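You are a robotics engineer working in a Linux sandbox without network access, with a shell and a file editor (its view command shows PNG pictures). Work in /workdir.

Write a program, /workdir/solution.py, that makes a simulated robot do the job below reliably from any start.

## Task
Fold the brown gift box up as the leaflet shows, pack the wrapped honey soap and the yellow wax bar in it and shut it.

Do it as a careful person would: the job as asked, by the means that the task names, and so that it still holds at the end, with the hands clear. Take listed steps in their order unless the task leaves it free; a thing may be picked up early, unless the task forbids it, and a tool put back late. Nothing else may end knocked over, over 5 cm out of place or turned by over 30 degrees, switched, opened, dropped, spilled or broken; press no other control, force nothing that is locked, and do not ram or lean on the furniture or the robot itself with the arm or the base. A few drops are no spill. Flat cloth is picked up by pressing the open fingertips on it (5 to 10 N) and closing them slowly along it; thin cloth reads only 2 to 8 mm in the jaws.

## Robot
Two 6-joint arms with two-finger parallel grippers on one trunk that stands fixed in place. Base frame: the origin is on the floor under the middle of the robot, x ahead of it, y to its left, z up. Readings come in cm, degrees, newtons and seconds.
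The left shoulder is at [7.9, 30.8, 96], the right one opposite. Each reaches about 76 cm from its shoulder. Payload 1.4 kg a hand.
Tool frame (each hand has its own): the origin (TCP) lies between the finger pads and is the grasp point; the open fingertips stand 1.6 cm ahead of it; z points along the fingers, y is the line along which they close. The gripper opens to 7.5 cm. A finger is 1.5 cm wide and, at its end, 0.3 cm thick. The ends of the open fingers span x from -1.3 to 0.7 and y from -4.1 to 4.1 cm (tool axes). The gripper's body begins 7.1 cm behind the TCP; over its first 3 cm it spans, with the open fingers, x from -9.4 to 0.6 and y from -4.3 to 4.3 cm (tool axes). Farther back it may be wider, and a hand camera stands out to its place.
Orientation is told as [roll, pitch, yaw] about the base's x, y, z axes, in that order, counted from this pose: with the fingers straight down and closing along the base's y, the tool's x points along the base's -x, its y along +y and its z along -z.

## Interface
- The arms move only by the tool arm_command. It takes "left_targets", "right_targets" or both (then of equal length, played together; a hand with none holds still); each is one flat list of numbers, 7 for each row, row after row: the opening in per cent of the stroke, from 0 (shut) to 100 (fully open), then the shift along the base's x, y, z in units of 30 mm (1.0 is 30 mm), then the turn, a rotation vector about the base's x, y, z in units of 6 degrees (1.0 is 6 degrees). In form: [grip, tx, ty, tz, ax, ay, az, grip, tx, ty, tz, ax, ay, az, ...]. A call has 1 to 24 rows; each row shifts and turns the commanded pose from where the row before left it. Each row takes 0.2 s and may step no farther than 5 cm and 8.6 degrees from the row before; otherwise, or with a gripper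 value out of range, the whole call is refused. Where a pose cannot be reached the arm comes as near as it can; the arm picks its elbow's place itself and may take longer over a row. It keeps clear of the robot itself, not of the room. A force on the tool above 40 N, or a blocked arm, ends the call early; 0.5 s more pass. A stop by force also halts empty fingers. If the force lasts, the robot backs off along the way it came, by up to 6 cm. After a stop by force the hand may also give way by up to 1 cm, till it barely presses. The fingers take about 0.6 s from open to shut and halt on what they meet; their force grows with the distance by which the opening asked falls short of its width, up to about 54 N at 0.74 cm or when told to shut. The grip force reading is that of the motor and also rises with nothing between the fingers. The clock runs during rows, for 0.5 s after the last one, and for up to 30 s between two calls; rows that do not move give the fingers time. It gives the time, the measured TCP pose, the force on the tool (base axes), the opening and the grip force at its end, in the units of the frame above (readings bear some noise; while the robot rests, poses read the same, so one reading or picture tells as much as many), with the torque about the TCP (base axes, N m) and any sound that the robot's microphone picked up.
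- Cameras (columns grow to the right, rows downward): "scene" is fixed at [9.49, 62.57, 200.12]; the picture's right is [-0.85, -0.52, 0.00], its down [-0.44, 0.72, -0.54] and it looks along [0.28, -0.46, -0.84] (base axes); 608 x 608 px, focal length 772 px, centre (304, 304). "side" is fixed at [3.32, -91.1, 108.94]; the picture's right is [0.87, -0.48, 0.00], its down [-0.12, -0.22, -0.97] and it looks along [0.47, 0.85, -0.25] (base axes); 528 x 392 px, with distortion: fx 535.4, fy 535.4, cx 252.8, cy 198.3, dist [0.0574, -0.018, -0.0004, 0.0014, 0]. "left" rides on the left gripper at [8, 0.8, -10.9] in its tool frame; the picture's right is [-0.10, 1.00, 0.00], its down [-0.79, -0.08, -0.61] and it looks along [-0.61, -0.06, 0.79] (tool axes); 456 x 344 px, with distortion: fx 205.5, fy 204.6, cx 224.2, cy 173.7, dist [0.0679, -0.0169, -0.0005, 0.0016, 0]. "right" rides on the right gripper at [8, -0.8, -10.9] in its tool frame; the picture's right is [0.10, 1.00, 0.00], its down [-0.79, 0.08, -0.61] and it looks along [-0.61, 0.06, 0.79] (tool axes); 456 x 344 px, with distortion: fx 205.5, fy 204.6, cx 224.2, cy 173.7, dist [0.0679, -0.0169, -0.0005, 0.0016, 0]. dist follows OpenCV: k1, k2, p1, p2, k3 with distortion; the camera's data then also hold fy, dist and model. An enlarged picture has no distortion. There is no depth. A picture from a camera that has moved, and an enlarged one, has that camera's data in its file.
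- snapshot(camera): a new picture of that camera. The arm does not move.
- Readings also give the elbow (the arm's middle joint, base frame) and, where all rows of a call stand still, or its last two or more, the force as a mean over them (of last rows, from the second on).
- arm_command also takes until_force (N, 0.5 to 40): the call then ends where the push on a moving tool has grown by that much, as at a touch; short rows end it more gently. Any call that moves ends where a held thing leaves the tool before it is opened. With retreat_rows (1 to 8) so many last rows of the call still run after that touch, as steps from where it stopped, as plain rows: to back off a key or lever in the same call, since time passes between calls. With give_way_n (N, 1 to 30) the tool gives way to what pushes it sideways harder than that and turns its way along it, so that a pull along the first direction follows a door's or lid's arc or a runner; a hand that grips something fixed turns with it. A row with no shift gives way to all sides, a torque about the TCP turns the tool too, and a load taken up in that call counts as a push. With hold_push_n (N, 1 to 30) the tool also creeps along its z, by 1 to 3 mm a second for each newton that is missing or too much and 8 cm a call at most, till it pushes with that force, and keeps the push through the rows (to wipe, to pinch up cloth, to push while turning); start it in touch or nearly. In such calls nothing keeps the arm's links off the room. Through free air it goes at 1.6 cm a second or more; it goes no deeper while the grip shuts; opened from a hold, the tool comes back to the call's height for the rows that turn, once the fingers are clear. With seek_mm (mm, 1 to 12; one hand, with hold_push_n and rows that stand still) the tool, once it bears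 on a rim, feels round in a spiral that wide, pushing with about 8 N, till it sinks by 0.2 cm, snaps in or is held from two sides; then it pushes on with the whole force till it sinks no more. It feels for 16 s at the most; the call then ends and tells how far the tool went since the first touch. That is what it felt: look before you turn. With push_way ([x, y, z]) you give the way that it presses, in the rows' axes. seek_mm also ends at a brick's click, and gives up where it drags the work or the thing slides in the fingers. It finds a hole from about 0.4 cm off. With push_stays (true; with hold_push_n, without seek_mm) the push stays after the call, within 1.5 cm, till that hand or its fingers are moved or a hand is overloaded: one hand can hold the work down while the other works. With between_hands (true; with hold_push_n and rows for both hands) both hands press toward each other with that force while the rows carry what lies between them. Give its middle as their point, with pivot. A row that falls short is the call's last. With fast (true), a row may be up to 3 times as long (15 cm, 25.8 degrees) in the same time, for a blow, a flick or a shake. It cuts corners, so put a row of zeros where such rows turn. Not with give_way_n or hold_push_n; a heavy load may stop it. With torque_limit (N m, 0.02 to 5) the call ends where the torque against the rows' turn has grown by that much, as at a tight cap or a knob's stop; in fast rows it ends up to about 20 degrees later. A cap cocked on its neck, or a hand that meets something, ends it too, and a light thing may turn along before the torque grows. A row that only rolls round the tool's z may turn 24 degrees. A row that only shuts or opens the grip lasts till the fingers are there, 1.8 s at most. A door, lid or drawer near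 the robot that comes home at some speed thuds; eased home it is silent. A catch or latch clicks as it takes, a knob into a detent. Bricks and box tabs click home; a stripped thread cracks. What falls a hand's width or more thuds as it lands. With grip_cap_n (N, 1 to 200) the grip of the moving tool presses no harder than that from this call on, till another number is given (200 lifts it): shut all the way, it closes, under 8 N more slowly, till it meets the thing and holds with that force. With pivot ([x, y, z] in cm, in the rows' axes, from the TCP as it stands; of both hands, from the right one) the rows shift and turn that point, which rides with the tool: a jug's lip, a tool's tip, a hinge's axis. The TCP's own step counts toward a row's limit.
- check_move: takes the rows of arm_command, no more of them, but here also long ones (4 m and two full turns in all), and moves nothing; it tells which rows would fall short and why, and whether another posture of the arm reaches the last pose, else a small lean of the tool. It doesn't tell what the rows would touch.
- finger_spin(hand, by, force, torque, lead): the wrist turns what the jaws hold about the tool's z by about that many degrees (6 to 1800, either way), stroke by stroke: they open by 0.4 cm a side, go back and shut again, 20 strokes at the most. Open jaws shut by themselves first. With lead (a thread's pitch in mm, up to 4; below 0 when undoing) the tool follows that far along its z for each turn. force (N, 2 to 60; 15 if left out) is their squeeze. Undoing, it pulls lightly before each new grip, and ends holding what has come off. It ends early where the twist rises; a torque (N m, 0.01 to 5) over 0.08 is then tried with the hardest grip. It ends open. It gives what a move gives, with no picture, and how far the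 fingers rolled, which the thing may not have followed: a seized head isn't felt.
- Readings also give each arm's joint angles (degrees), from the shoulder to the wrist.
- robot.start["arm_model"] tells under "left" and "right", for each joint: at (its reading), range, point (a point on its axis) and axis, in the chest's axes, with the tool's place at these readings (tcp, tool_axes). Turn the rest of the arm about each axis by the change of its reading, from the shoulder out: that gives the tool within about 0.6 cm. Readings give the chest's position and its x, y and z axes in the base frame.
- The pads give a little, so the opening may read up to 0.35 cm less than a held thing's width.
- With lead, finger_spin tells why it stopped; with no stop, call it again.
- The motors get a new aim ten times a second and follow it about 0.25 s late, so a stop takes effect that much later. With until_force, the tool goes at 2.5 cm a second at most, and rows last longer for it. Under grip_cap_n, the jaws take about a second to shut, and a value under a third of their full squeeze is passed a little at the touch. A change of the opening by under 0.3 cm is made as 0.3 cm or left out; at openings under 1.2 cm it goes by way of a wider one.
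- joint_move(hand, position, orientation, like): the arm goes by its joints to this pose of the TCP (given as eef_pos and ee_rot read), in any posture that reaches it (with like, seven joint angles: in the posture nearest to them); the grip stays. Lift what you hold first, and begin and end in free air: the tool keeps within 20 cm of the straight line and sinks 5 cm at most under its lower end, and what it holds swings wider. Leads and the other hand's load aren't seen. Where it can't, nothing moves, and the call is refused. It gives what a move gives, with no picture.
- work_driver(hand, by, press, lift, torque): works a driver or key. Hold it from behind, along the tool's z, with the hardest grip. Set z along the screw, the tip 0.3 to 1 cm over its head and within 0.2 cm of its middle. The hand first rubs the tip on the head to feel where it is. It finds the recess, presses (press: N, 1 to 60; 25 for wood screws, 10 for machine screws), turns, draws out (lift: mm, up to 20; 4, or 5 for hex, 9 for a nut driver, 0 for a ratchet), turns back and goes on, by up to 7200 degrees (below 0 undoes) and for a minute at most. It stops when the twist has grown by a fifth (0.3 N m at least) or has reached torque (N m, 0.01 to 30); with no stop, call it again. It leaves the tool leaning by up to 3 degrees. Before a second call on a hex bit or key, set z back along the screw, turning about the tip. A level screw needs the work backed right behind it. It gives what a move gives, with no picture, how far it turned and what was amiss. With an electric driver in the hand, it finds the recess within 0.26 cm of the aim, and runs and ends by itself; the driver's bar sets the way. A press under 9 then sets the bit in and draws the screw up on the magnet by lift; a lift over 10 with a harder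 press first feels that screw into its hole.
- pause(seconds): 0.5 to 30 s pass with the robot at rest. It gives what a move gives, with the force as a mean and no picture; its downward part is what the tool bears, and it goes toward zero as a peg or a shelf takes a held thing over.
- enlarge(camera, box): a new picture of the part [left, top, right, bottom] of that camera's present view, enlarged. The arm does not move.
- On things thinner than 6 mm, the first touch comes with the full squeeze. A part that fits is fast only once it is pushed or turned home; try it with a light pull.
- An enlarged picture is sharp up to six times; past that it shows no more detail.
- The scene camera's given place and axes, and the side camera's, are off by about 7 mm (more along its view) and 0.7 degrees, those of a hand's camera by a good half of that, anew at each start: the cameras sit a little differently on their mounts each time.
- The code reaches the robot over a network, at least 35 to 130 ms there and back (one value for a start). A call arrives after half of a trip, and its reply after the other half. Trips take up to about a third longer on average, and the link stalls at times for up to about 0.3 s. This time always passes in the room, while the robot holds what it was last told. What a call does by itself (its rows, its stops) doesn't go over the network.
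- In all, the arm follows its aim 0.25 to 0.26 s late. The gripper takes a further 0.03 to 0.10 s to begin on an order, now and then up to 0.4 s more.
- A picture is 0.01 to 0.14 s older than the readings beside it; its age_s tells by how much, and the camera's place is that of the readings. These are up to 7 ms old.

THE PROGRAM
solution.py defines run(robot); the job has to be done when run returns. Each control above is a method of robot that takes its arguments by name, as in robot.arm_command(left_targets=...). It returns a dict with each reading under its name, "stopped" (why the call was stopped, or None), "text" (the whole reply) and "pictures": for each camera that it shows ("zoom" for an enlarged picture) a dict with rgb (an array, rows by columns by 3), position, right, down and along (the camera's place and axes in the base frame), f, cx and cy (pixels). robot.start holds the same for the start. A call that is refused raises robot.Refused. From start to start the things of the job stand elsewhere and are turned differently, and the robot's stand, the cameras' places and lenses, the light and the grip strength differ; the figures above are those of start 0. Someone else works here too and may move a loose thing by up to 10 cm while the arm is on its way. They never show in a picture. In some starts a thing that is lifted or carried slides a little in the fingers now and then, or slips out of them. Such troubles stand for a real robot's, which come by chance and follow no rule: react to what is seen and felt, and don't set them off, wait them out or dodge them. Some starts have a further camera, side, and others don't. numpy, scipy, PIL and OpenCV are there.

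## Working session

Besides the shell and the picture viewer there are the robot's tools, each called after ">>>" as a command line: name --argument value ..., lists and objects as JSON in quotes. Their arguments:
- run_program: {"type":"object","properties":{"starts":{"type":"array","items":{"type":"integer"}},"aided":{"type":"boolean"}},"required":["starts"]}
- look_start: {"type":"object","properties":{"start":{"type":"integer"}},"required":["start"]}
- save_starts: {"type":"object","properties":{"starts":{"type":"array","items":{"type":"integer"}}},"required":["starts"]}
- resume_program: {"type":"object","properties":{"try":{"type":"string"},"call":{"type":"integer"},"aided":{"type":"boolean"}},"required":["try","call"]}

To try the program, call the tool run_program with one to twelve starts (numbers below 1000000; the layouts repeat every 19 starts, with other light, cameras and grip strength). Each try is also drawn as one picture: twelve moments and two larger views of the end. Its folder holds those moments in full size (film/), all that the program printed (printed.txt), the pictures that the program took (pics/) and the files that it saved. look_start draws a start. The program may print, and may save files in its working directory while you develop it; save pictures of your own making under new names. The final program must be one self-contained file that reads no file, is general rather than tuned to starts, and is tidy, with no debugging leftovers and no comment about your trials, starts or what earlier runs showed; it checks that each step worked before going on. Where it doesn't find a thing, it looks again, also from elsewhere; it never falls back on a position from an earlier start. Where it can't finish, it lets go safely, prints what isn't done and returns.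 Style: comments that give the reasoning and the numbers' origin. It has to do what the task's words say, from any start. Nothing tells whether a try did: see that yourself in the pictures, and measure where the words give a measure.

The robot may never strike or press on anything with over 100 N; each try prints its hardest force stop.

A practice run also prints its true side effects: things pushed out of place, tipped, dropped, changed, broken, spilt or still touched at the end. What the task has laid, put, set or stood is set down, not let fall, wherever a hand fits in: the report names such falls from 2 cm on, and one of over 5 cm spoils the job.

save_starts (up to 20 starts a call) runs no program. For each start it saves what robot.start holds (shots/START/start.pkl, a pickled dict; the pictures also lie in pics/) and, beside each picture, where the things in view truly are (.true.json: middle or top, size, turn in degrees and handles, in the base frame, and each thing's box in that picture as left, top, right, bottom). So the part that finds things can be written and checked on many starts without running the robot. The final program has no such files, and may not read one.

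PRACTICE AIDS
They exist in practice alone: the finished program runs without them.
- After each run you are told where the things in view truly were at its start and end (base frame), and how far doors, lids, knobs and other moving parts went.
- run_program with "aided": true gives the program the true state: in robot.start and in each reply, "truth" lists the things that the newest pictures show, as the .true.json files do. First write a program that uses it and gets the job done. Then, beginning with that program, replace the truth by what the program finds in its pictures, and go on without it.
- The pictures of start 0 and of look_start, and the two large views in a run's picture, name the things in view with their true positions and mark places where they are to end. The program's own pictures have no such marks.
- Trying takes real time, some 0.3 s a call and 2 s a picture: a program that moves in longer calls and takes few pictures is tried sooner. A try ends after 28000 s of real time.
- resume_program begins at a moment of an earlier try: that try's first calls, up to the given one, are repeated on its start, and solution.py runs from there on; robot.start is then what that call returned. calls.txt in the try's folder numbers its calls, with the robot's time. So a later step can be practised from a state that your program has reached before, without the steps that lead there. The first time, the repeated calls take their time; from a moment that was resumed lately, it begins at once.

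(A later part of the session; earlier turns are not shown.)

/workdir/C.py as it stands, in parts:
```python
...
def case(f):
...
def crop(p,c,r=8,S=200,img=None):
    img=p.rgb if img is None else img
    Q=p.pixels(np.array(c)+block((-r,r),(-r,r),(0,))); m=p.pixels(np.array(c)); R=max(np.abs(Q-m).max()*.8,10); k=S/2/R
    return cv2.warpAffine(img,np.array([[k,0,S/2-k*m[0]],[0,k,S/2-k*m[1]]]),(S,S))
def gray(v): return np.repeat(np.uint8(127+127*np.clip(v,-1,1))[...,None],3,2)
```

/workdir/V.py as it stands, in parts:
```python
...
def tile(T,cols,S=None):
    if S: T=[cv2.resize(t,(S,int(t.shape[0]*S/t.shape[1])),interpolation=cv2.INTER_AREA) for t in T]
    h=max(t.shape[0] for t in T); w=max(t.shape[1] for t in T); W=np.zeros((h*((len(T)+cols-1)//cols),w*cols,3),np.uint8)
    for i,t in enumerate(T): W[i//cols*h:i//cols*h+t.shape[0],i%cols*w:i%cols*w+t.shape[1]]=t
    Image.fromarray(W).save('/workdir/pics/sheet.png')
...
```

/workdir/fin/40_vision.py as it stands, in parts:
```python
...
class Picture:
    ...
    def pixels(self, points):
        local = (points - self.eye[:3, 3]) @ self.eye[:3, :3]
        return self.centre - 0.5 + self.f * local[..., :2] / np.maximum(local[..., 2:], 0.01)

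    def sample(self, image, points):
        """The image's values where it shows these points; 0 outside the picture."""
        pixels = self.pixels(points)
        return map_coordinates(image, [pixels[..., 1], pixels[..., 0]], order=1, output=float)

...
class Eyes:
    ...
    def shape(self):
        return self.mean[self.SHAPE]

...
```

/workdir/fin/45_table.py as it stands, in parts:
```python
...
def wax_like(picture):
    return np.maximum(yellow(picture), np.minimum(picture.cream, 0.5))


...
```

```bash
cd /workdir; ls; ls runs | tail -15; cat runs/131_start389/log.txt | head -150
```

```text
C.py
G.py
L.py
V.py
__pycache__
a1.py
a10.py
a11.py
a12.py
a2.py
a3.py
a4.py
a5.py
a6.py
a7.py
a8.py
a9.py
b1.py
b2.py
b3.py
b4.py
b5.py
b6.py
b7.py
c1.py
c2.py
c3.py
c4.py
c5.py
d1.py
d2.py
d3.py
d4.py
d5.py
d5_after.txt
d5_before.txt
d6.py
dev.py
e1.py
ed.py
exp
exp_adopt.py
exp_lid.py
exp_tip.py
fin
final.sh
g1.py
gm.py
lg.sh
mk.sh
old
outl.py
p.py
pics
qs.sh
rect.py
runs
sheet.py
shots
solution.py
src
st.sh
start0
study.pkl
t1.py
t2.py
t3.py
t4.py
t5.py
tl.sh
top.py
126_start1008
126_start1009
127_start1000
128_start1000
130_start1000
131_start386
131_start387
131_start388
131_start389
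131_start390
131_start391
131_start392
131_start393
131_start394
131_start395
STEP lay the blank out 0
fit1 c25 s q0.97/258 box 35.1 -0.4 -53 (err -1.0 -0.7 -0)
fit2 c25 l q0.90/208 box 35.8 -0.5 -53 (err -0.3 -0.8 0)
tips left -1.2 -0.2 0.8 0.2 2.51
tips right -2.1 0.1 1.4 -0.6 6.99
bar27 c51 soap lss q0.95 at 36.4 22.5 1.0 20 (err 0.0 0.2 0.0 1)
bar29 c51 wax  sss q0.72 at 29.8 -20.9 0.8 -23 (err 1.1 0.9 0.0 -4)
bar30 c51 wax  srl q0.66 at 29.6 -20.9 0.8 -22 (err 0.9 0.9 0.0 -3)
bar31 c51 wax  srs q0.64 at 30.4 -22.1 0.8 125 (err 1.7 -0.3 0.0 -36)
bar32 c51 wax  srs q0.60 at 28.9 -20.7 0.8 -20 (err 0.2 1.1 0.0 -1)
bar33 c51 wax  srs q0.00 at 18.1 -18.9 0.8 59 (err -10.6 2.9 0.0 78)
places 33.0 0.0 5.00 38.0 0.0
bar35 c54 soap l q0.98 at 36.5 22.6 1.0 21 (err 0.1 0.3 0.0 2)
bar37 c58 soap l q0.97 at 36.5 22.6 1.0 20 (err 0.1 0.3 0.0 1)
bar39 c61 soap l q0.92 at 36.4 22.6 1.0 20 (err -0.0 0.3 0.0 1)
bar41 c74 soap l q1.00 at 40.0 39.0 1.0 -1 (err -0.1 0.5 0.0 -0)
bar43 c79 wax  r q0.71 at 29.3 -21.6 0.8 -20 (err 0.6 0.2 0.0 -1)
bar45 c83 wax  r q0.89 at 29.1 -21.7 0.8 -18 (err 0.4 0.1 0.0 1)
bar47 c86 wax  r q0.78 at 29.3 -21.9 0.8 -19 (err 0.6 -0.1 0.0 -0)
bar49 c99 wax  r q0.12 at 39.5 -39.0 0.8 -2 (err 0.2 -0.2 0.0 -2)
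bar50 c99 wax  r q0.00 at 28.1 -45.9 0.8 46 (err -11.2 -7.1 0.0 46)
bar51 c99 wax  r q0.00 at 28.1 -50.9 0.8 22 (err -11.2 -12.1 0.0 22)
bar52 c99 wax  r q0.00 at 28.1 -53.9 0.8 1 (err -11.2 -15.1 0.0 1)
bar53 c99 wax  r q0.00 at 27.1 -40.9 0.8 46 (err -12.2 -2.1 0.0 46)
bar55 c102 wax  s q0.47 at 40.2 -37.9 0.8 -1 (err 1.0 0.9 0.0 -1)
bar56 c102 wax  s q0.44 at 40.4 -37.5 0.8 -4 (err 1.1 1.2 0.0 -4)
bar57 c102 wax  s q0.41 at 40.6 -37.5 0.8 -1 (err 1.3 1.3 0.0 -1)
bar58 c102 wax  s q0.00 at 32.1 36.1 0.8 -47 (err -7.2 74.9 0.0 -47)
bar60 c104 wax  rs q0.21 at 39.2 -38.3 0.8 2 (err -0.1 0.5 0.0 2)
bar61 c104 wax  s q0.00 at 26.1 36.1 0.8 -47 (err -13.2 74.9 0.0 -47)
bar63 c106 wax  rsr q-0.12 at 36.1 -41.9 0.8 -0 (err -3.2 -3.1 0.0 0)
bar64 c106 wax  s q0.00 at 18.1 35.1 0.8 -35 (err -21.2 73.9 0.0 -35)
bar65 c106 wax  s q0.00 at 25.1 36.1 0.8 -47 (err -14.2 74.9 0.0 -47)
bar67 c108 wax  rrs q0.21 at 39.2 -38.2 0.8 1 (err -0.0 0.5 0.0 1)
bar68 c108 wax  s q0.00 at 20.1 36.1 0.8 -23 (err -19.2 74.9 0.0 -23)
bar70 c111 wax  rrs q0.21 at 39.2 -38.2 0.8 1 (err -0.0 0.5 0.0 1)
bar71 c111 wax  s q0.00 at 17.1 35.1 0.8 -47 (err -22.2 73.9 0.0 -47)
bar73 c113 wax  rrs q0.21 at 39.2 -38.2 0.8 1 (err -0.0 0.5 0.0 1)
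bar75 c115 wax  rrs q0.21 at 39.2 -38.2 0.8 1 (err -0.0 0.5 0.0 1)
bar76 c115 wax  l q0.00 at 76.1 47.2 0.8 8 (err 36.8 86.0 0.0 8)
bar77 c115 wax  r q0.00 at 69.3 -54.9 0.8 -43 (err 30.0 -16.1 0.0 -43)
bar78 c115 wax  s q0.00 at 68.5 -57.9 0.8 72 (err 29.2 -19.1 0.0 72)
bar79 c115 wax  r q0.00 at 70.1 -57.9 0.8 -47 (err 30.8 -19.1 0.0 -47)
bar81 c117 wax  rrs q0.21 at 39.2 -38.2 0.8 1 (err -0.0 0.5 0.0 1)
bar82 c117 wax  rrs q0.05 at 36.3 -41.9 0.8 86 (err -3.0 -3.1 0.0 86)
bar83 c117 wax  ll q0.00 at 81.9 47.7 0.8 11 (err 42.6 86.5 0.0 11)
bar84 c117 wax  rrr q-0.02 at 37.1 -40.9 0.8 47 (err -2.2 -2.1 0.0 47)
bar85 c117 wax  rrl q0.00 at 83.9 -51.0 0.8 161 (err 44.6 -12.2 0.0 -19)
bar86 c117 wax  sll q0.00 at 30.4 40.6 0.8 31 (err -8.8 79.4 0.0 31)
bar88 c120 wax  rrs q0.21 at 39.2 -38.2 0.8 1 (err -0.0 0.5 0.0 1)
bar89 c120 wax  rrs q0.05 at 36.3 -41.9 0.8 86 (err -3.0 -3.1 0.0 86)
bar90 c120 wax  ll q0.00 at 81.9 47.7 0.8 11 (err 42.6 86.5 0.0 11)
bar91 c120 wax  rrr q-0.02 at 37.1 -40.9 0.8 47 (err -2.2 -2.1 0.0 47)
bar92 c120 wax  sll q0.00 at 30.4 40.6 0.8 31 (err -8.8 79.4 0.0 31)
bar93 c120 wax  lrl q0.00 at 33.1 42.9 0.8 70 (err -6.2 81.7 0.0 70)
MISHAP 120 the wax bar was not found
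PEEK mishap 123 36.1 0.3 -53.0 0.0 
STEP lay the blank out 1
tips left -0.2 -0.2 -0.2 0.1 0.14
tips right -1.0 -1.1 1.0 -0.4 4.59
bar120 c178 soap lrr q0.99 at 40.0 39.0 1.0 0 (err -0.1 0.5 0.0 1)
bar122 c178 wax  srs q0.29 at 40.4 -37.6 0.8 7 (err 1.1 1.1 0.0 7)
bar123 c178 wax  srs q0.23 at 40.9 -37.9 0.8 -8 (err 1.6 0.9 0.0 -8)
bar124 c178 wax  srs q0.30 at 41.1 -37.6 0.8 6 (err 1.8 1.1 0.0 6)
bar125 c178 wax  srs q-0.00 at 18.1 -18.9 0.8 57 (err -21.2 19.9 0.0 57)
bar126 c178 wax  srs q0.30 at 39.9 -38.1 0.8 2 (err 0.6 0.7 0.0 2)
bar128 c179 wax  l q0.00 at 41.9 -41.9 0.8 101 (err 2.6 -3.1 0.0 -79)
bar130 c182 wax  s q0.42 at 40.4 -37.5 0.8 -4 (err 1.1 1.2 0.0 -4)
bar131 c182 wax  s q0.42 at 40.6 -37.5 0.8 -1 (err 1.3 1.3 0.0 -1)
bar132 c182 wax  s q0.00 at 32.1 36.1 0.8 -47 (err -7.2 74.9 0.0 -47)
bar134 c184 wax  s q0.42 at 40.4 -37.5 0.8 -4 (err 1.1 1.2 0.0 -4)
bar135 c184 wax  s q0.42 at 40.6 -37.5 0.8 -1 (err 1.3 1.3 0.0 -1)
bar137 c186 wax  s q0.42 at 40.4 -37.5 0.8 -4 (err 1.1 1.2 0.0 -4)
bar138 c186 wax  s q0.42 at 40.6 -37.5 0.8 -1 (err 1.3 1.3 0.0 -1)
bar140 c188 wax  sl q0.41 at 40.4 -37.5 0.8 -0 (err 1.1 1.2 0.0 0)
bar141 c188 wax  sl q0.38 at 39.1 -36.8 0.8 -20 (err -0.2 2.0 0.0 -20)
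bar142 c188 wax  l q0.00 at 74.1 -35.9 0.8 -47 (err 34.8 2.9 0.0 -47)
bar144 c191 wax  sl q0.41 at 40.4 -37.5 0.8 -0 (err 1.1 1.2 0.0 0)
bar145 c191 wax  sl q0.38 at 39.1 -36.8 0.8 -20 (err -0.2 2.0 0.0 -20)
bar146 c191 wax  l q0.00 at 71.1 -39.9 0.8 67 (err 31.8 -1.1 0.0 67)
bar147 c191 wax  sl q0.00 at 74.0 -38.9 0.8 77 (err 34.7 -0.1 0.0 77)
bar148 c191 wax  l q0.00 at 68.1 54.8 0.8 15 (err 28.8 93.6 0.0 15)
bar150 c193 wax  sl q0.00 at 73.5 -39.9 0.8 76 (err 34.2 -1.1 0.0 76)
bar151 c193 wax  ll q0.00 at 73.0 -36.1 0.8 121 (err 33.7 2.7 0.0 -59)
bar152 c193 wax  srl q-0.01 at 36.3 -42.9 0.8 79 (err -3.0 -4.1 0.0 79)
bar153 c193 wax  l q0.00 at 68.1 54.8 0.8 15 (err 28.8 93.6 0.0 15)
bar154 c193 wax  rsl q0.10 at 37.1 -41.9 0.8 87 (err -2.2 -3.1 0.0 87)
bar156 c195 wax  srr q0.01 at 35.5 -42.8 0.8 73 (err -3.8 -4.0 0.0 73)
bar157 c195 wax  l q0.00 at 68.1 54.8 0.8 15 (err 28.8 93.6 0.0 15)
bar158 c195 wax  ll q0.00 at 83.9 48.0 0.8 11 (err 44.6 86.8 0.0 11)
bar159 c195 wax  sll q0.00 at 31.8 41.5 0.8 25 (err -7.5 80.3 0.0 25)
bar160 c195 wax  l q0.00 at 72.1 55.9 0.8 14 (err 32.8 94.7 0.0 14)
bar162 c197 wax  rrs q0.09 at 35.5 -41.9 0.8 70 (err -3.8 -3.1 0.0 70)
bar163 c197 wax  ll q0.00 at 83.9 48.0 0.8 11 (err 44.6 86.8 0.0 11)
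bar164 c197 wax  sll q0.00 at 31.8 41.5 0.8 25 (err -7.5 80.3 0.0 25)
bar165 c197 wax  rrr q0.02 at 37.1 -41.9 0.8 139 (err -2.2 -3.1 0.0 -41)
bar166 c197 wax  rrr q-0.01 at 48.9 -39.3 0.8 -26 (err 9.6 -0.5 0.0 -26)
bar168 c200 wax  rrs q0.09 at 35.5 -41.9 0.8 70 (err -3.8 -3.1 0.0 70)
bar169 c200 wax  ll q0.00 at 83.9 48.0 0.8 11 (err 44.6 86.8 0.0 11)
bar170 c200 wax  sll q0.00 at 31.8 41.5 0.8 25 (err -7.5 80.3 0.0 25)
bar171 c200 wax  rrr q0.02 at 37.1 -41.9 0.8 139 (err -2.2 -3.1 0.0 -41)
bar172 c200 wax  rrr q-0.01 at 48.9 -39.3 0.8 -26 (err 9.6 -0.5 0.0 -26)
MISHAP 200 the wax bar was not found
PEEK mishap 203 36.1 0.3 -53.0 0.0 
STEP lay the blank out 2
tips left -0.6 -0.1 -0.2 0.1 0.73
tips right -0.8 -0.8 0.9 -0.3 3.28
bar199 c258 soap ssl q1.00 at 40.1 38.9 1.0 -1 (err 0.0 0.4 0.0 -0)
bar201 c258 wax  srs q0.28 at 40.2 -37.6 0.8 7 (err 1.0 1.2 0.0 7)
bar202 c258 wax  srs q0.25 at 40.2 -37.8 0.8 -8 (err 1.0 1.0 0.0 -8)
bar203 c258 wax  rll q0.00 at 61.1 -66.9 0.8 113 (err 21.8 -28.1 0.0 -67)
bar204 c258 wax  srs q-0.01 at 17.1 -19.9 0.8 62 (err -22.2 18.9 0.0 62)
bar205 c258 wax  srs q0.25 at 41.1 -37.5 0.8 -1 (err 1.8 1.3 0.0 -1)
bar207 c259 wax  l q0.00 at 41.9 -41.9 0.8 101 (err 2.6 -3.1 0.0 -79)
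bar209 c262 wax  s q0.43 at 40.4 -37.5 0.8 -4 (err 1.1 1.2 0.0 -4)
bar210 c262 wax  s q0.40 at 40.6 -37.5 0.8 -1 (err 1.3 1.3 0.0 -1)
bar211 c262 wax  s q0.00 at 24.1 36.1 0.8 -47 (err -15.2 74.9 0.0 -47)
bar213 c264 wax  s q0.43 at 40.4 -37.5 0.8 -4 (err 1.1 1.2 0.0 -4)
bar214 c264 wax  s q0.40 at 40.6 -37.5 0.8 -1 (err 1.3 1.3 0.0 -1)
bar216 c266 wax  s q0.43 at 40.4 -37.5 0.8 -4 (err 1.1 1.2 0.0 -4)
bar217 c266 wax  s q0.40 at 40.6 -37.5 0.8 -1 (err 1.3 1.3 0.0 -1)
bar219 c268 wax  sl q0.42 at 40.4 -37.5 0.8 -4 (err 1.1 1.2 0.0 -4)
bar220 c268 wax  sl q0.42 at 40.2 -37.4 0.8 -1 (err 0.9 1.4 0.0 -1)
bar221 c268 wax  s q0.00 at 18.8 -65.9 0.8 25 (err -20.5 -27.1 0.0 25)
bar223 c271 wax  sl q0.42 at 40.4 -37.5 0.8 -4 (err 1.1 1.2 0.0 -4)
bar224 c271 wax  sl q0.42 at 40.2 -37.4 0.8 -1 (err 0.9 1.4 0.0 -1)
bar225 c271 wax  s q0.00 at 19.9 -65.9 0.8 75 (err -19.4 -27.1 0.0 75)
bar226 c271 wax  s q0.00 at 23.1 -66.9 0.8 -34 (err -16.2 -28.1 0.0 -34)
bar227 c271 wax  sll q0.00 at 76.1 -40.3 0.8 122 (err 36.8 -1.5 0.0 -58)
bar229 c273 wax  srl q-0.04 at 35.9 -42.9 0.8 73 (err -3.4 -4.1 0.0 73)
bar230 c273 wax  sll q0.00 at 76.1 -40.3 0.8 122 (err 36.8 -1.5 0.0 -58)
bar231 c273 wax  ll q0.00 at 74.9 57.2 0.8 30 (err 35.6 96.0 0.0 30)
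bar232 c273 wax  rsl q-0.07 at 38.1 -41.9 0.8 80 (err -1.2 -3.1 0.0 80)
bar234 c275 wax  srr q-0.04 at 35.0 -42.8 0.8 68 (err -4.3 -4.0 0.0 68)
bar235 c275 wax  ll q0.00 at 74.9 57.2 0.8 30 (err 35.6 96.0 0.0 30)
bar236 c275 wax  rrs q0.00 at 38.1 -40.6 0.8 -178 (err -1.2 -1.9 0.0 2)
bar237 c275 wax  ll q0.00 at 83.9 48.1 0.8 11 (err 44.6 86.9 0.0 11)
bar239 c277 wax  rrs q0.04 at 34.2 -41.9 0.8 56 (err -5.1 -3.1 0.0 56)
bar240 c277 wax  rrr q-0.03 at 37.1 -40.9 0.8 47 (err -2.2 -2.1 0.0 47)
bar241 c277 wax  ll q0.00 at 83.9 48.1 0.8 11 (err 44.6 86.9 0.0 11)
bar242 c277 wax  sl q0.00 at 34.9 41.8 0.8 11 (err -4.4 80.5 0.0 11)
bar244 c280 wax  rrs q0.04 at 34.2 -41.9 0.8 56 (err -5.1 -3.1 0.0 56)
bar245 c280 wax  rrr q-0.03 at 37.1 -40.9 0.8 47 (err -2.2 -2.1 0.0 47)
bar246 c280 wax  ll q0.00 at 83.9 48.1 0.8 11 (err 44.6 86.9 0.0 11)
bar247 c280 wax  sl q0.00 at 34.9 41.8 0.8 11 (err -4.4 80.5 0.0 11)
MISHAP 280 the wax bar was not found
PEEK mishap 283 36.1 0.3 -53.0 0.0 
STEP lay the blank out 3
tips left -0.5 0.9 0.1 0.0 1.57
tips right -0.6 -0.7 0.8 -0.2 2.54
```

```bash
cd /workdir; cat fin/45_table*; cat C.py; cat g1.py
```

```text
# ======================================================================================
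# The table and the two bars.
# ======================================================================================

GRID_X, GRID_Y = np.arange(6, 90), np.arange(-66, 67)
GRID = block(GRID_X, GRID_Y, (TABLE,)).reshape(len(GRID_X), len(GRID_Y), 3)


def disc(radius):
    span = np.arange(-8, 9)
    return (np.hypot(span[:, None], span) <= radius).astype(np.float32)


def cloth_like(picture):
    """Sunlight makes the cloth a little warmer; the lawn beside the table is greener."""
    return ramp((0.11, 0.2), np.abs(picture.tint - (0.03, 0.04)), 0.02).min(axis=2)


def yellow(picture):
    """Against the cloth, log G/B is 0.1 for card, 0.2 for the soap, 0.5 to 1 for the wax.
    In the box's shade, lit by the card around it, card reads up to 0.5 and the wax near 1."""
    shade = np.clip(4.9 - picture.light, 0, 1.6)
    return ramp(picture.tint[..., 1] - picture.tint[..., 0], 0.33 + 0.22 * shade, 0.08)


def wax_like(picture):
    return np.maximum(yellow(picture), np.minimum(picture.cream, 0.5))


def soap_like(picture):
    """Anything redder than sunlit cloth, but for the wax; the card looks like this too."""
    return np.minimum(ramp(picture.tint[..., 0], 0.135, 0.05), -yellow(picture))


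def band_like(picture):
    """The soap's white paper band: redder than cloth, less yellow than card, not dark."""
    return np.minimum.reduce([soap_like(picture), ramp(picture.light, 4.3, 0.2), -picture.cream,
                              ramp(picture.tint[..., 0] - picture.tint[..., 1], -0.05, 0.04)])


def from_above(pictures, colour, height=0, frames=None):
    """What the pictures show at each cell of the grid, steep views counting most. Left out is
    what the robot hides and, if its frames are given, what lies in line with the card."""
    points, total, weights = (GRID + height * Z).reshape(-1, 3), 0, 1e-4
    for picture in pictures:
        eye = picture.eye[:3, 3]
        seen = picture.sample(picture.clear, points) > 0.99
        if frames is not None:
            seen[seen] = np.isinf(first_hit(frames, eye, points[seen] - eye))
        weight = seen * unit(points - eye)[:, 2] ** 4
        total, weights = total + weight * picture.sample(colour(picture), points), weights + weight
    return (total / weights).reshape(GRID.shape[:2]).astype(np.float32)


def large_patches(cells):
    """The connected parts of a map that are wider and larger than a bar and its shadow."""
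    solid = cv2.morphologyEx(cells.astype(np.uint8), cv2.MORPH_OPEN, np.ones((7, 7)))
    count, labels = cv2.connectedComponents(solid)
    return np.isin(labels, [i for i in range(1, count) if np.sum(labels == i) > 200])


def grown(cells, radius):
    return cv2.dilate(cells.astype(np.uint8), disc(radius).astype(np.uint8)) > 0


def commonest(numbers):
    """The whole number that has most of these next to it."""
    return np.convolve(np.bincount(numbers, minlength=3), (1, 2, 1), "same").argmax()


class Table:
    """How far each spot lies inside the table's edge, and how far from the leaflet."""

    def __init__(self, pictures, shape):
        cloth = from_above(pictures, cloth_like)
        # The robot's dark stand, which reaches to x = 14, can pass for cloth.
        green = large_patches((cloth > 0.5) & (GRID[..., 0] > 14))
        # The table stands square to the robot; each edge is where most rows of cloth end.
        near, right, left = (commonest(rows[rows.any(axis=1)].argmax(axis=1))
                             for rows in (green.T, green, green[:, ::-1]))
        self.near_edge, top = GRID_X[near], np.zeros_like(green)
        top[near:, right:len(GRID_Y) - left] = True
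        card = on_blank(apply(inverse(on_table(*shape[:3])), GRID))
        # What stands on the table hides the cloth under it from all sides. It must stay as it
        # is, and the robot's own stand is in the way as well.
        covered = top & (cloth < -0.6) & ~grown(card, 1)
        fixed = (grown(large_patches(covered), 2) & covered) | (norm(GRID[..., :2]) < 9)
        self.edge, self.free = (distance_transform_edt(cells) - distance_transform_edt(~cells)
                                for cells in (top, ~fixed))
        # The table is about 118 cm wide. What is missing of that may lie unseen on either side.
        unseen = max(0, 118 - (len(GRID_Y) - left - right))
        self.wide = np.zeros_like(top)
        self.wide[near + 3:, max(0, right - unseen) + 3:len(GRID_Y) - max(0, left - unseen) - 3] = True

    @staticmethod
    def read(chart, points):
        cells = (points - GRID[0, 0]).reshape(-1, 3).T[:2]
        return map_coordinates(chart, cells, order=1, mode="nearest").reshape(points.shape[:-1])

    def inside(self, points):
        return self.read(self.edge, points)

    def room(self, points):
        return self.read(self.free, points)


class Bar:
    """A cuboid with its length along the x of its pose. Its looks are parts of it: a length
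    and that part's colour."""

    # Lines of sight are laid through these points around it, one to each 0.2 square cm.
    PATCH = block(*[np.arange(-8, 8.1, 0.45)] * 2, (0,)) @ rot(Z, 20)
    PATCH = PATCH[norm(PATCH) < 8]

    def __init__(self, name, size, looks, table):
        self.name, self.size, self.looks, self.table = name, np.array(size), looks, table
        self.pose = None

    def lying(self, x, y, yaw, on=0):
        return shifted(on_table(x, y, yaw), (on + self.size[2] / 2) * Z)

    def distance(self, points):
        """Of points from the bar's footprint."""
        return norm(np.maximum(np.abs(apply(inverse(self.pose), points)) - self.size / 2, 0)[..., :2])

    def sights(self, pictures, frames, spot, colour):
        """Lines of sight around a spot: their origins and directions, how far they run till
        they meet the card, how like the colour they look, and how much they count."""
        rows = []
        for picture in pictures:
            eye, points = picture.eye[:3, 3], spot + self.PATCH
            rays = unit(points - eye)
            depth = first_hit(frames, eye, rays)
            keep = picture.sample(picture.clear, points) > 0.99
            # The soap doesn't stand out from the leaflet, and only its band does from the card.
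            if colour is not wax_like:
                keep &= self.table.room(eye + rays * (TABLE - eye[2]) / rays[:, 2:]) > 0
            if colour is soap_like:
                keep &= np.isinf(depth)
            # Flat views count less, as do those with fewer than 6 pixels to a cm.
            weight = rays[:, 2] ** 2 * min(picture.f / norm(spot - eye) / 6, 1)
            rows.append(np.c_[np.tile(eye, (len(rays), 1)), rays, depth,
                              picture.sample(colour(picture), points), weight][keep])
        return np.concatenate(rows).astype(np.float32)

    def cover(self, places, sights, length, grow=0):
        """[place, sight]: does the line meet that length of the bar before it meets the card?
        The sides count half, for they may lie in deep shade."""
        half, faces = self.size / 2 + grow, []
        for i in range(3):
            axis = places[:, :3, i].astype(np.float32)
            slope = axis @ sights[:, 3:6].T + 1e-9
            middle = ((axis * places[:, :3, 3]).sum(axis=1, keepdims=True) - axis @ sights[:, :3].T) / slope
            span = half[i] / np.abs(slope)
            faces.append((middle - span, middle + span, middle, slope))
        enter, leave, middle, slope = zip(*faces)
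        met = np.max(enter, axis=0)
        inside = np.minimum(np.min(leave, axis=0), sights[:, 6]) - met
        if length < self.size[0]:
            inside = np.minimum(inside, length / 2 + grow - np.abs((met - middle[0]) * slope[0]))
        return np.clip(inside / 0.5 + 0.5, 0, 1) * np.where(met == enter[2], 1, 0.5)

    def fit(self, pictures, frames, guess, known):
        """The pose near a guess in which the bar's outline takes in most of its colours, and how
        well it parts them from the rest (0 to 1). A known pose is kept unless they speak against it."""
        views = [(length, self.sights(pictures, frames, guess[:3, 3], colour)) for length, colour in self.looks]
        offset, turns = ZERO, (0,) if known else (0, 45, 90, 135)
        for step, sparse in ((1, 5), (0.6, 3), (0.25, 1), (0.1, 1)):
            # A turn of 12 degrees moves the bar's end by about 1 cm.
            grid = block(*[step * np.arange(-2, 3)] * 3) * (1, 1, 12)
            offsets = offset + np.concatenate([grid + deg * Z for deg in turns])
            trials = np.array([guess @ pose(rot(Z, deg), (x, y, 0)) for x, y, deg in offsets])
            scores = sum(self.cover(trials, sights[::sparse], length) @ sights[::sparse, 7:].prod(axis=1)
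                         for length, sights in views)
            best = np.argmax(sparse * scores - known * offsets ** 2 @ (1, 4, 0.05))
            place, offset, turns = trials[best], offsets[best], (0,)
        qualities = []
        for length, sights in views:
            core, skin, around = (self.cover(place[None], sights, length, grow)[0] for grow in (-0.2, 0.3, 1))
            core, rim = core * sights[:, 8], (around > 0.4) * (skin == 0) * sights[:, 8]
            # A look counts if a fair part of it is seen, and of what lies around it.
            if min(core.sum(), rim.sum()) > 0.3 * length * self.size[1]:
                qualities.append((core / core.sum() - rim / rim.sum()) @ (sights[:, 7] > 0))
            elif length == self.looks[-1][0]:
                return place, 0
        return place, min(qualities)

    def guesses(self, pictures, frames, within):
        """Where the bar was; then spots where its colours stand out from their surroundings."""
        if self.pose is not None:
            yield self.pose
        mark, ring = 0, disc(7.5) - disc(6)
        for _, colour in self.looks:
            chart = from_above(pictures, colour, self.size[2] / 2, frames if colour is soap_like else None)
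            mark = (mark + cv2.filter2D(chart, -1, disc(1.5) / disc(1.5).sum())
                    - 2 * cv2.filter2D(np.maximum(chart, 0), -1, ring / ring.sum()))
        mark[~self.table.wide | (self.table.free < 2) | (GRID[..., 0] > 80)] = -9
        if self.pose is not None:
            mark[norm(GRID - self.pose[:3, 3]) > within] = -9
        for _ in range(5):
            spot = GRID[np.unravel_index(mark.argmax(), mark.shape)]
            mark[norm(GRID - spot) < 4] = -9
            yield self.lying(*spot[:2], 0, CARD * np.isfinite(first_hit(frames[:1], spot + Z, -Z[None]))[0])

    def find(self, pictures, shape, within=200):
        """Look for the bar lying within so many cm of where it was; tell whether it is there."""
        dev_find(self, pictures, shape, within)  #DEV
        frames, best, needed = panel_frames(shape), None, 0.6
        for guess in self.guesses(pictures, frames, within):
            # The three pictures that show the spot best: unhidden, and large.
            spot, known = guess[:3, 3], guess is self.pose
            shown = {p: p.sample(p.clear, spot + block((-3, 0, 3), (-3, 0, 3), (0,))).mean() for p in pictures}
            near = sorted((p for p in pictures if shown[p] > 0.3),
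                          key=lambda p: (shown[p] < 0.7, norm(p.eye[:3, 3] - spot) / p.f))[:3]
            if near and needed < 0.8:
                fitted, quality = self.fit(near, frames, guess, known)
                dev_bar(self, near, fitted, quality)  #DEV
                if quality + 0.1 * known > needed:
                    best, needed = fitted, quality + 0.1 * known
        if best is not None:    # its two ends are alike
            self.pose = best @ pose(rot(Z, 180 * (self.pose is not None and best[:, 0] @ self.pose[:, 0] < 0)))
        return best is not None


def both_bars(table):
    return [Bar("soap", (7.8, 5.1, 2.1), ((7.8, soap_like), (3.7, band_like)), table),
            Bar("wax bar", (8.6, 3.6, 1.7), ((8.6, wax_like),), table)]


from V import *
import V
V.log=lambda *a:None; V.keep=lambda *a:None
def case(f):
    d=pickle.load(open(f,'rb')); run=os.path.dirname(f); ps=[]
    calls=[int(l.split()[0]) for l in open(run+'/calls.txt') if 'enlarge' in l]; files=sorted(glob.glob(run+'/pics/*_zoom.png'),key=lambda f:int(os.path.basename(f).split('_')[0]))
    at=dict(zip(calls[::-1],files[::-1]))
    for q in d['pics']:
        rgb=np.array(Image.open(at[q['n']]).convert('RGB'))
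        p=Picture(q['camera'],dict(rgb=rgb,f=q['f'],cx=q['cx'],cy=q['cy']),lambda e,q=q:q['eye'],None); p.clear=cv2.imdecode(q['clear'],0); p.balance(q['cloth']); p.n=q['n']; ps.append(p)
    T=Table.__new__(Table); vars(T).update(d['table'])
    if 'wide' not in vars(T):
        top=T.edge>0; near=top.any(1).argmax(); right=top.any(0).argmax(); left=top.any(0)[::-1].argmax()
        unseen=max(0,118-(len(GRID_Y)-left-right)); T.wide=np.zeros_like(top)
        T.wide[near+3:,max(0,right-unseen)+3:len(GRID_Y)-max(0,left-unseen)-3]=True
    bar=[b for b in both_bars(T) if b.name==d['name']][0]; bar.pose=d['pose']
    return d,ps,bar
def crop(p,c,r=8,S=200,img=None):
    img=p.rgb if img is None else img
    Q=p.pixels(np.array(c)+block((-r,r),(-r,r),(0,))); m=p.pixels(np.array(c)); R=max(np.abs(Q-m).max()*.8,10); k=S/2/R
    return cv2.warpAffine(img,np.array([[k,0,S/2-k*m[0]],[0,k,S/2-k*m[1]]]),(S,S))
def gray(v): return np.repeat(np.uint8(127+127*np.clip(v,-1,1))[...,None],3,2)
from C import *
T=[]
for n in (95,98,101,104,106,109,112,118,121):
    d,ps,bar=case('runs/124_start373/find%03d.pkl'%n)
    p=ps[0]; c=d['t'][:3]
    b=cv2.GaussianBlur(p.rgb.astype(np.float32),(0,0),0.7)
    m=p.pixels(np.array(c)).astype(int)
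    print(n,p.camera,np.percentile(b,99.9,axis=(0,1)).round(),np.percentile(b,99,axis=(0,1)).round(),b[np.clip(m[1],0,b.shape[0]-1),np.clip(m[0],0,b.shape[1]-1)].round(),d['pics'][0]['cloth'])
    T+=[crop(p,c),crop(p,c,img=gray(wax_like(p)))]
tile(T,6)
```

```bash
cd /workdir; sed -n 1,140p fin/40_vision*; ls runs/131_start389/ | head -40; ls runs/131_start389/find*
```

```text
# ======================================================================================
# Seeing. The card is found by laying its model's outline onto the edges in pictures.
# ======================================================================================

# Colour is taken as (log R/G, log R/B), which hardly changes with the light's strength.
# Against the green cloth the card reads (0.34, 0.44), the pale wall and the leaflet about
# (0.2, 0.2), the soap's wrapper (0.3, 0.6) and the wax (0.5, 1.3).
CARD_TINT = np.array([0.34, 0.44])

Outline = namedtuple("Outline", "panel point out free")


class Picture:
    """An undistorted picture, where it was taken from, and what its pixels look like."""

    def __init__(self, camera, data, locate, errors):
        self.camera, self.f, self.centre = camera, data["f"], np.array([data["cx"], data["cy"]])
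        self.locate, self.eye, self.slope = locate, locate(errors), None
        self.rgb, self.truth, self.n = data["rgb"], data.get("truth"), DEV.n  #DEV
        # A little blur and a floor of 6 grey levels keep the grain out of dark parts.
        blurred = cv2.GaussianBlur(data["rgb"].astype(np.float32), (0, 0), 0.7)
        logs = np.log(blurred + 6)
        self.tint, self.light = logs[..., :1] - logs[..., 1:], logs[..., 1].copy()
        # The range ends between 200 and 255, as the exposure has it. In a picture that
        # reaches this end, the brightest green is as bright as the brightest red.
        red, green, _ = np.percentile(blurred[::2, ::2], 99.9, axis=(0, 1))
        self.glare = blurred[..., 0] > 0.95 * (red if 200 < red < 1.03 * green else 255)
        # In glare the wax and the soap's wrapper both fade to cream: log G/B is 0.26 or more
        # for these, and less than 0.2 for white paper.
        self.cream = np.where(self.glare, ramp(logs[..., 1] - logs[..., 2], 0.23, 0.04), -1)
        self.clear = np.ones(self.light.shape, np.uint8)    # 0 where the robot is in the way

    def cloth_tint(self):
        """The cloth's colour. Cloth and card fill most of the table before the robot, so look
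        for two common colours that differ as these two do."""
        spots = block(np.arange(24, 60), np.arange(-40, 40), (TABLE,))
        spots = spots[(self.sample(self.clear, spots) > 0.99) & (self.sample(self.light, spots) > 4)]
        tints = np.stack([self.sample(self.tint[..., i], spots) for i in (0, 1)], axis=1)

        def near(red):
            return tints[np.abs(tints[:, 0] - red) < 0.06]

        red = max(np.arange(-0.6, 0.2, 0.02),
                  key=lambda r: len(near(r)) ** 0.5 + 0.8 * len(near(r + CARD_TINT[0])) ** 0.5)
        return np.median(np.r_[near(red), near(red + CARD_TINT[0]) - CARD_TINT], axis=0)

    def balance(self, cloth):
        """Take out the camera's colour cast; card is then > 0, anything else < 0."""
        self.tint = self.tint - cloth.astype(np.float32)
        # Where red is at the top of its range, it is truly higher. Cloth is never that bright.
        self.tint += (self.glare * np.maximum(0.3 - self.tint[..., 0], 0))[..., None]
        self.card = ramp(self.tint, (0.17, 0.3), 0.1).min(axis=2).astype(np.float32)

    def pixels(self, points):
        local = (points - self.eye[:3, 3]) @ self.eye[:3, :3]
        return self.centre - 0.5 + self.f * local[..., :2] / np.maximum(local[..., 2:], 0.01)

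    def sample(self, image, points):
        """The image's values where it shows these points; 0 outside the picture."""
        pixels = self.pixels(points)
        return map_coordinates(image, [pixels[..., 1], pixels[..., 0]], order=1, output=float)

    def hide(self, points):
        """Mark a convex part of the robot as in the way."""
        points = points[(points - self.eye[:3, 3]) @ self.eye[:3, 2] > 1]
        if len(points) > 2:
            cv2.fillConvexPoly(self.clear, cv2.convexHull(self.pixels(points).astype(np.int32)), 0)

    def outline(self, frames, whole=False):
        """The card's visible contour: free (nothing of it behind) or in front of itself."""
        eye, rotations = self.eye[:3, 3], frames[RIM_PANEL, :3, :3]
        point = np.einsum("nij,nj->ni", rotations, RIM_POINT) + frames[RIM_PANEL, :3, 3]
        outward, face = np.einsum("nij,nj->ni", rotations, RIM_OUT), rotations[:, :, 2]
        along, ray = np.cross(face, outward), point - eye
        out = unit(np.cross(ray, along))
        out *= np.sign((out * outward).sum(axis=1))[:, None]
        # Of the cut edge's two sides, the one that lies farther out makes the contour.
        point = point + face * CARD / 2 * np.sign((out * face).sum(axis=1))[:, None]
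        keep = (whole | (self.sample(self.clear, point) > 0.99)) & (norm(np.cross(unit(ray), along)) > 0.3)
        ray, past = ray[keep], (point + 0.25 * out)[keep] - eye
        hidden_by = (1 - first_hit(frames, eye, ray)) * norm(ray)
        behind = first_hit(frames, eye, past)
        # Card beyond a crease lies in much the same plane; that makes no contour.
        drop = ((np.minimum(behind, 9)[:, None] * past - ray) * face[keep]).sum(axis=1)
        free = np.isinf(behind)
        seen = (hidden_by < 0.4) & (free | (((behind - 1) * norm(ray) > 1.2) & (np.abs(drop) > 0.5)))
        keep[keep] = seen
        return Outline(RIM_PANEL[keep], point[keep], out[keep], free[seen])

    def crossings(self, outline, reach):
        """How far out of each contour point the nearest fitting edge lies (inf: none)."""
        step = max(0.05, reach / 25)
        wide = max(1, round(0.2 / step))
        count = int(reach / step) + wide + 1
        offsets = np.arange(-count, count + 1) * step
        points = outline.point[:, None] + offsets[:, None] * outline.out[:, None]
        card, light, clear = (self.sample(image, points)
                              for image in (self.card, self.light, self.clear))

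        def beside(values, by):
            return values[:, wide + by:values.shape[1] - wide - 1 + by]

        # A free edge is where card colour ends.
        inner, outer = beside(card, 0), beside(card, 1)
        ends = ((inner > 0) & (outer <= 0) & (beside(card, -wide) > 0)
                & (beside(card, wide + 1) < -0.3))
        # Card before card shows only as a step in brightness, of 15 % at least.
        jump = np.abs(beside(light, wide) - beside(light, 1 - wide))
        steps = ((jump > 0.15) & (jump >= np.roll(jump, 1, axis=1))
                 & (jump > np.roll(jump, -1, axis=1)) & (beside(card, wide + 1) > 0))
        free = outline.free[:, None]
        where = offsets[wide:-wide - 1] + step * np.where(
            free, inner / np.maximum(inner - outer, 1e-6), 0.5)
        found = np.where(free, ends, steps) & (beside(clear, -wide) * beside(clear, wide + 1) > 0.99)
        where = np.where(found, where, np.inf)
        return where[np.arange(len(where)), np.abs(where).argmin(axis=1)]

    def agreement(self, shape):
        """For each contour point: its panel, whether it is free, whether an edge is there, and
        whether it is lit. Under half the cloth's brightness, card and its shadow look alike."""
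        outline = self.outline(panel_frames(shape))
        return (outline.panel, outline.free, np.abs(self.crossings(outline, 0.35)) < 0.35,
                self.sample(self.light, outline.point) > np.log(68))

    def equations(self, shape, reach, ignored):
        """Misses between model and picture (cm), their weights, and how they change with the
        shape and with a nudge of the camera."""
        frames = panel_frames(shape)
        outline = self.outline(frames)
        miss = self.crossings(outline, reach)
        found = np.isfinite(miss) & ~ignored[outline.panel]
        point, out = outline.point[found], outline.out[found]

        def turning(centre):
            return np.radians(np.cross(point - centre, out))

        by_fold = np.stack([turning(apply(frame, panel.point)) @ (frame[:3, :3] @ panel.axis)
                            for frame, panel in zip(frames, PANELS.values())], axis=1)
        by_shape = np.c_[out[:, :2], turning(np.r_[shape[:2], 0])[:, 2],
                         by_fold * CARRIED_BY[outline.panel[found]]]
bar027.jpg
bar029.jpg
bar030.jpg
bar031.jpg
bar032.jpg
bar033.jpg
bar035.jpg
bar037.jpg
bar039.jpg
bar041.jpg
bar043.jpg
bar045.jpg
bar047.jpg
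bar049.jpg
bar050.jpg
bar051.jpg
bar052.jpg
bar053.jpg
bar055.jpg
bar056.jpg
bar057.jpg
bar058.jpg
bar060.jpg
bar061.jpg
bar063.jpg
bar064.jpg
bar065.jpg
bar067.jpg
bar068.jpg
bar070.jpg
bar071.jpg
bar073.jpg
bar075.jpg
bar076.jpg
bar077.jpg
bar078.jpg
bar079.jpg
bar081.jpg
bar082.jpg
bar083.jpg
runs/131_start389/find026.pkl
runs/131_start389/find028.pkl
runs/131_start389/find034.pkl
runs/131_start389/find036.pkl
runs/131_start389/find038.pkl
runs/131_start389/find040.pkl
runs/131_start389/find042.pkl
runs/131_start389/find044.pkl
runs/131_start389/find046.pkl
runs/131_start389/find048.pkl
runs/131_start389/find054.pkl
runs/131_start389/find059.pkl
runs/131_start389/find062.pkl
runs/131_start389/find066.pkl
runs/131_start389/find069.pkl
runs/131_start389/find072.pkl
runs/131_start389/find074.pkl
runs/131_start389/find080.pkl
runs/131_start389/find087.pkl
runs/131_start389/find119.pkl
runs/131_start389/find121.pkl
runs/131_start389/find127.pkl
runs/131_start389/find129.pkl
runs/131_start389/find133.pkl
runs/131_start389/find136.pkl
runs/131_start389/find139.pkl
runs/131_start389/find143.pkl
runs/131_start389/find149.pkl
runs/131_start389/find155.pkl
runs/131_start389/find161.pkl
runs/131_start389/find167.pkl
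runs/131_start389/find198.pkl
runs/131_start389/find200.pkl
runs/131_start389/find206.pkl
runs/131_start389/find208.pkl
runs/131_start389/find212.pkl
runs/131_start389/find215.pkl
runs/131_start389/find218.pkl
runs/131_start389/find222.pkl
runs/131_start389/find228.pkl
runs/131_start389/find233.pkl
runs/131_start389/find238.pkl
runs/131_start389/find243.pkl
runs/131_start389/find273.pkl
runs/131_start389/find275.pkl
runs/131_start389/find281.pkl
runs/131_start389/find283.pkl
runs/131_start389/find286.pkl
runs/131_start389/find289.pkl
runs/131_start389/find292.pkl
runs/131_start389/find295.pkl
runs/131_start389/find301.pkl
runs/131_start389/find306.pkl
runs/131_start389/find311.pkl
runs/131_start389/find316.pkl
runs/131_start389/find346.pkl
runs/131_start389/find348.pkl
runs/131_start389/find354.pkl
runs/131_start389/find356.pkl
runs/131_start389/find359.pkl
runs/131_start389/find362.pkl
runs/131_start389/find366.pkl
runs/131_start389/find370.pkl
runs/131_start389/find376.pkl
runs/131_start389/find382.pkl
runs/131_start389/find388.pkl
runs/131_start389/find394.pkl
runs/131_start389/find425.pkl
runs/131_start389/find427.pkl
runs/131_start389/find433.pkl
runs/131_start389/find435.pkl
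runs/131_start389/find439.pkl
runs/131_start389/find442.pkl
runs/131_start389/find445.pkl
runs/131_start389/find448.pkl
runs/131_start389/find454.pkl
runs/131_start389/find460.pkl
runs/131_start389/find466.pkl
runs/131_start389/find472.pkl
runs/131_start389/find503.pkl
runs/131_start389/find505.pkl
runs/131_start389/find511.pkl
runs/131_start389/find513.pkl
runs/131_start389/find516.pkl
runs/131_start389/find519.pkl
runs/131_start389/find522.pkl
runs/131_start389/find525.pkl
runs/131_start389/find531.pkl
runs/131_start389/find536.pkl
runs/131_start389/find541.pkl
runs/131_start389/find546.pkl
```

```bash
cd /workdir; cat > g2.py <<'E'
from C import *
import sys
T=[]
run=sys.argv[1]
for n in map(int,sys.argv[2:]):
    d,ps,bar=case('runs/%s/find%03d.pkl'%(run,n))
    c=d['t'][:3]
    for p in ps:
        if p.sample(p.clear,np.array(c)[None])[0]<.5: continue
        b=cv2.GaussianBlur(p.rgb.astype(np.float32),(0,0),0.7)
        m=p.pixels(np.array(c)+(0,0,.8)).astype(int)
        y,x=np.clip(m[1],0,b.shape[0]-1),np.clip(m[0],0,b.shape[1]-1)
        print(n,p.camera,np.percentile(b,99.9,axis=(0,1)).round(),np.percentile(b,99,axis=(0,1)).round(),b[y,x].round(),p.tint[y,x].round(2),p.glare[y,x],d['pics'][0]['cloth'].round(2))
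        T+=[crop(p,c),crop(p,c,img=gray(wax_like(p)))]
tile(T[:36],6)
E
python3 g2.py 131_start389 42 44 48 54 59 62 121
```

```text
42 right [255. 255. 255.] [255. 255. 255.] [255. 255. 203.] [0.3  0.29] True [-0.14  0.09]
44 right [255. 255. 255.] [255. 255. 255.] [255. 252. 182.] [0.3  0.39] True [-0.14  0.09]
48 right [255. 255. 255.] [255. 255. 255.] [255. 255. 220.] [0.3  0.21] True [-0.14  0.09]
54 scene [255. 255. 251.] [253. 255. 231.] [255. 253. 198.] [0.3  0.32] True [-0.11  0.12]
59 scene [255. 255. 251.] [253. 255. 231.] [255. 253. 198.] [0.3  0.32] True [-0.11  0.12]
59 right [255. 255. 255.] [255. 255. 254.] [254. 254. 216.] [0.3  0.23] True [-0.11  0.12]
62 scene [255. 255. 251.] [253. 255. 231.] [255. 253. 198.] [0.3  0.32] True [-0.11  0.12]
62 right [255. 255. 255.] [255. 255. 254.] [254. 254. 216.] [0.3  0.23] True [-0.11  0.12]
62 right [255. 255. 255.] [255. 255. 255.] [254. 254. 218.] [0.3  0.22] True [-0.11  0.12]
121 scene [255. 255. 251.] [253. 255. 232.] [254. 254. 198.] [0.3  0.32] True [-0.11  0.12]
121 left [255. 255. 254.] [244. 255. 230.] [252. 251. 234.] [0.3  0.15] True [-0.11  0.12]
121 left [255. 255. 255.] [254. 255. 254.] [252. 251. 232.] [0.3  0.16] True [-0.11  0.12]
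121 left [255. 255. 255.] [255. 255. 255.] [173. 154. 103.] [0.25 0.43] False [-0.11  0.12]
121 left [249. 254. 255.] [247. 253. 254.] [149. 125.  86.] [0.31 0.45] False [-0.11  0.12]
121 scene [255. 255. 251.] [253. 255. 231.] [254. 254. 197.] [0.3  0.32] True [-0.11  0.12]
121 right [255. 255. 219.] [254. 255. 215.] [252. 252. 198.] [0.3 0.3] True [-0.11  0.12]
121 scene [255. 255. 218.] [243. 252. 204.] [255. 255. 208.] [0.3  0.27] True [-0.11  0.12]
```

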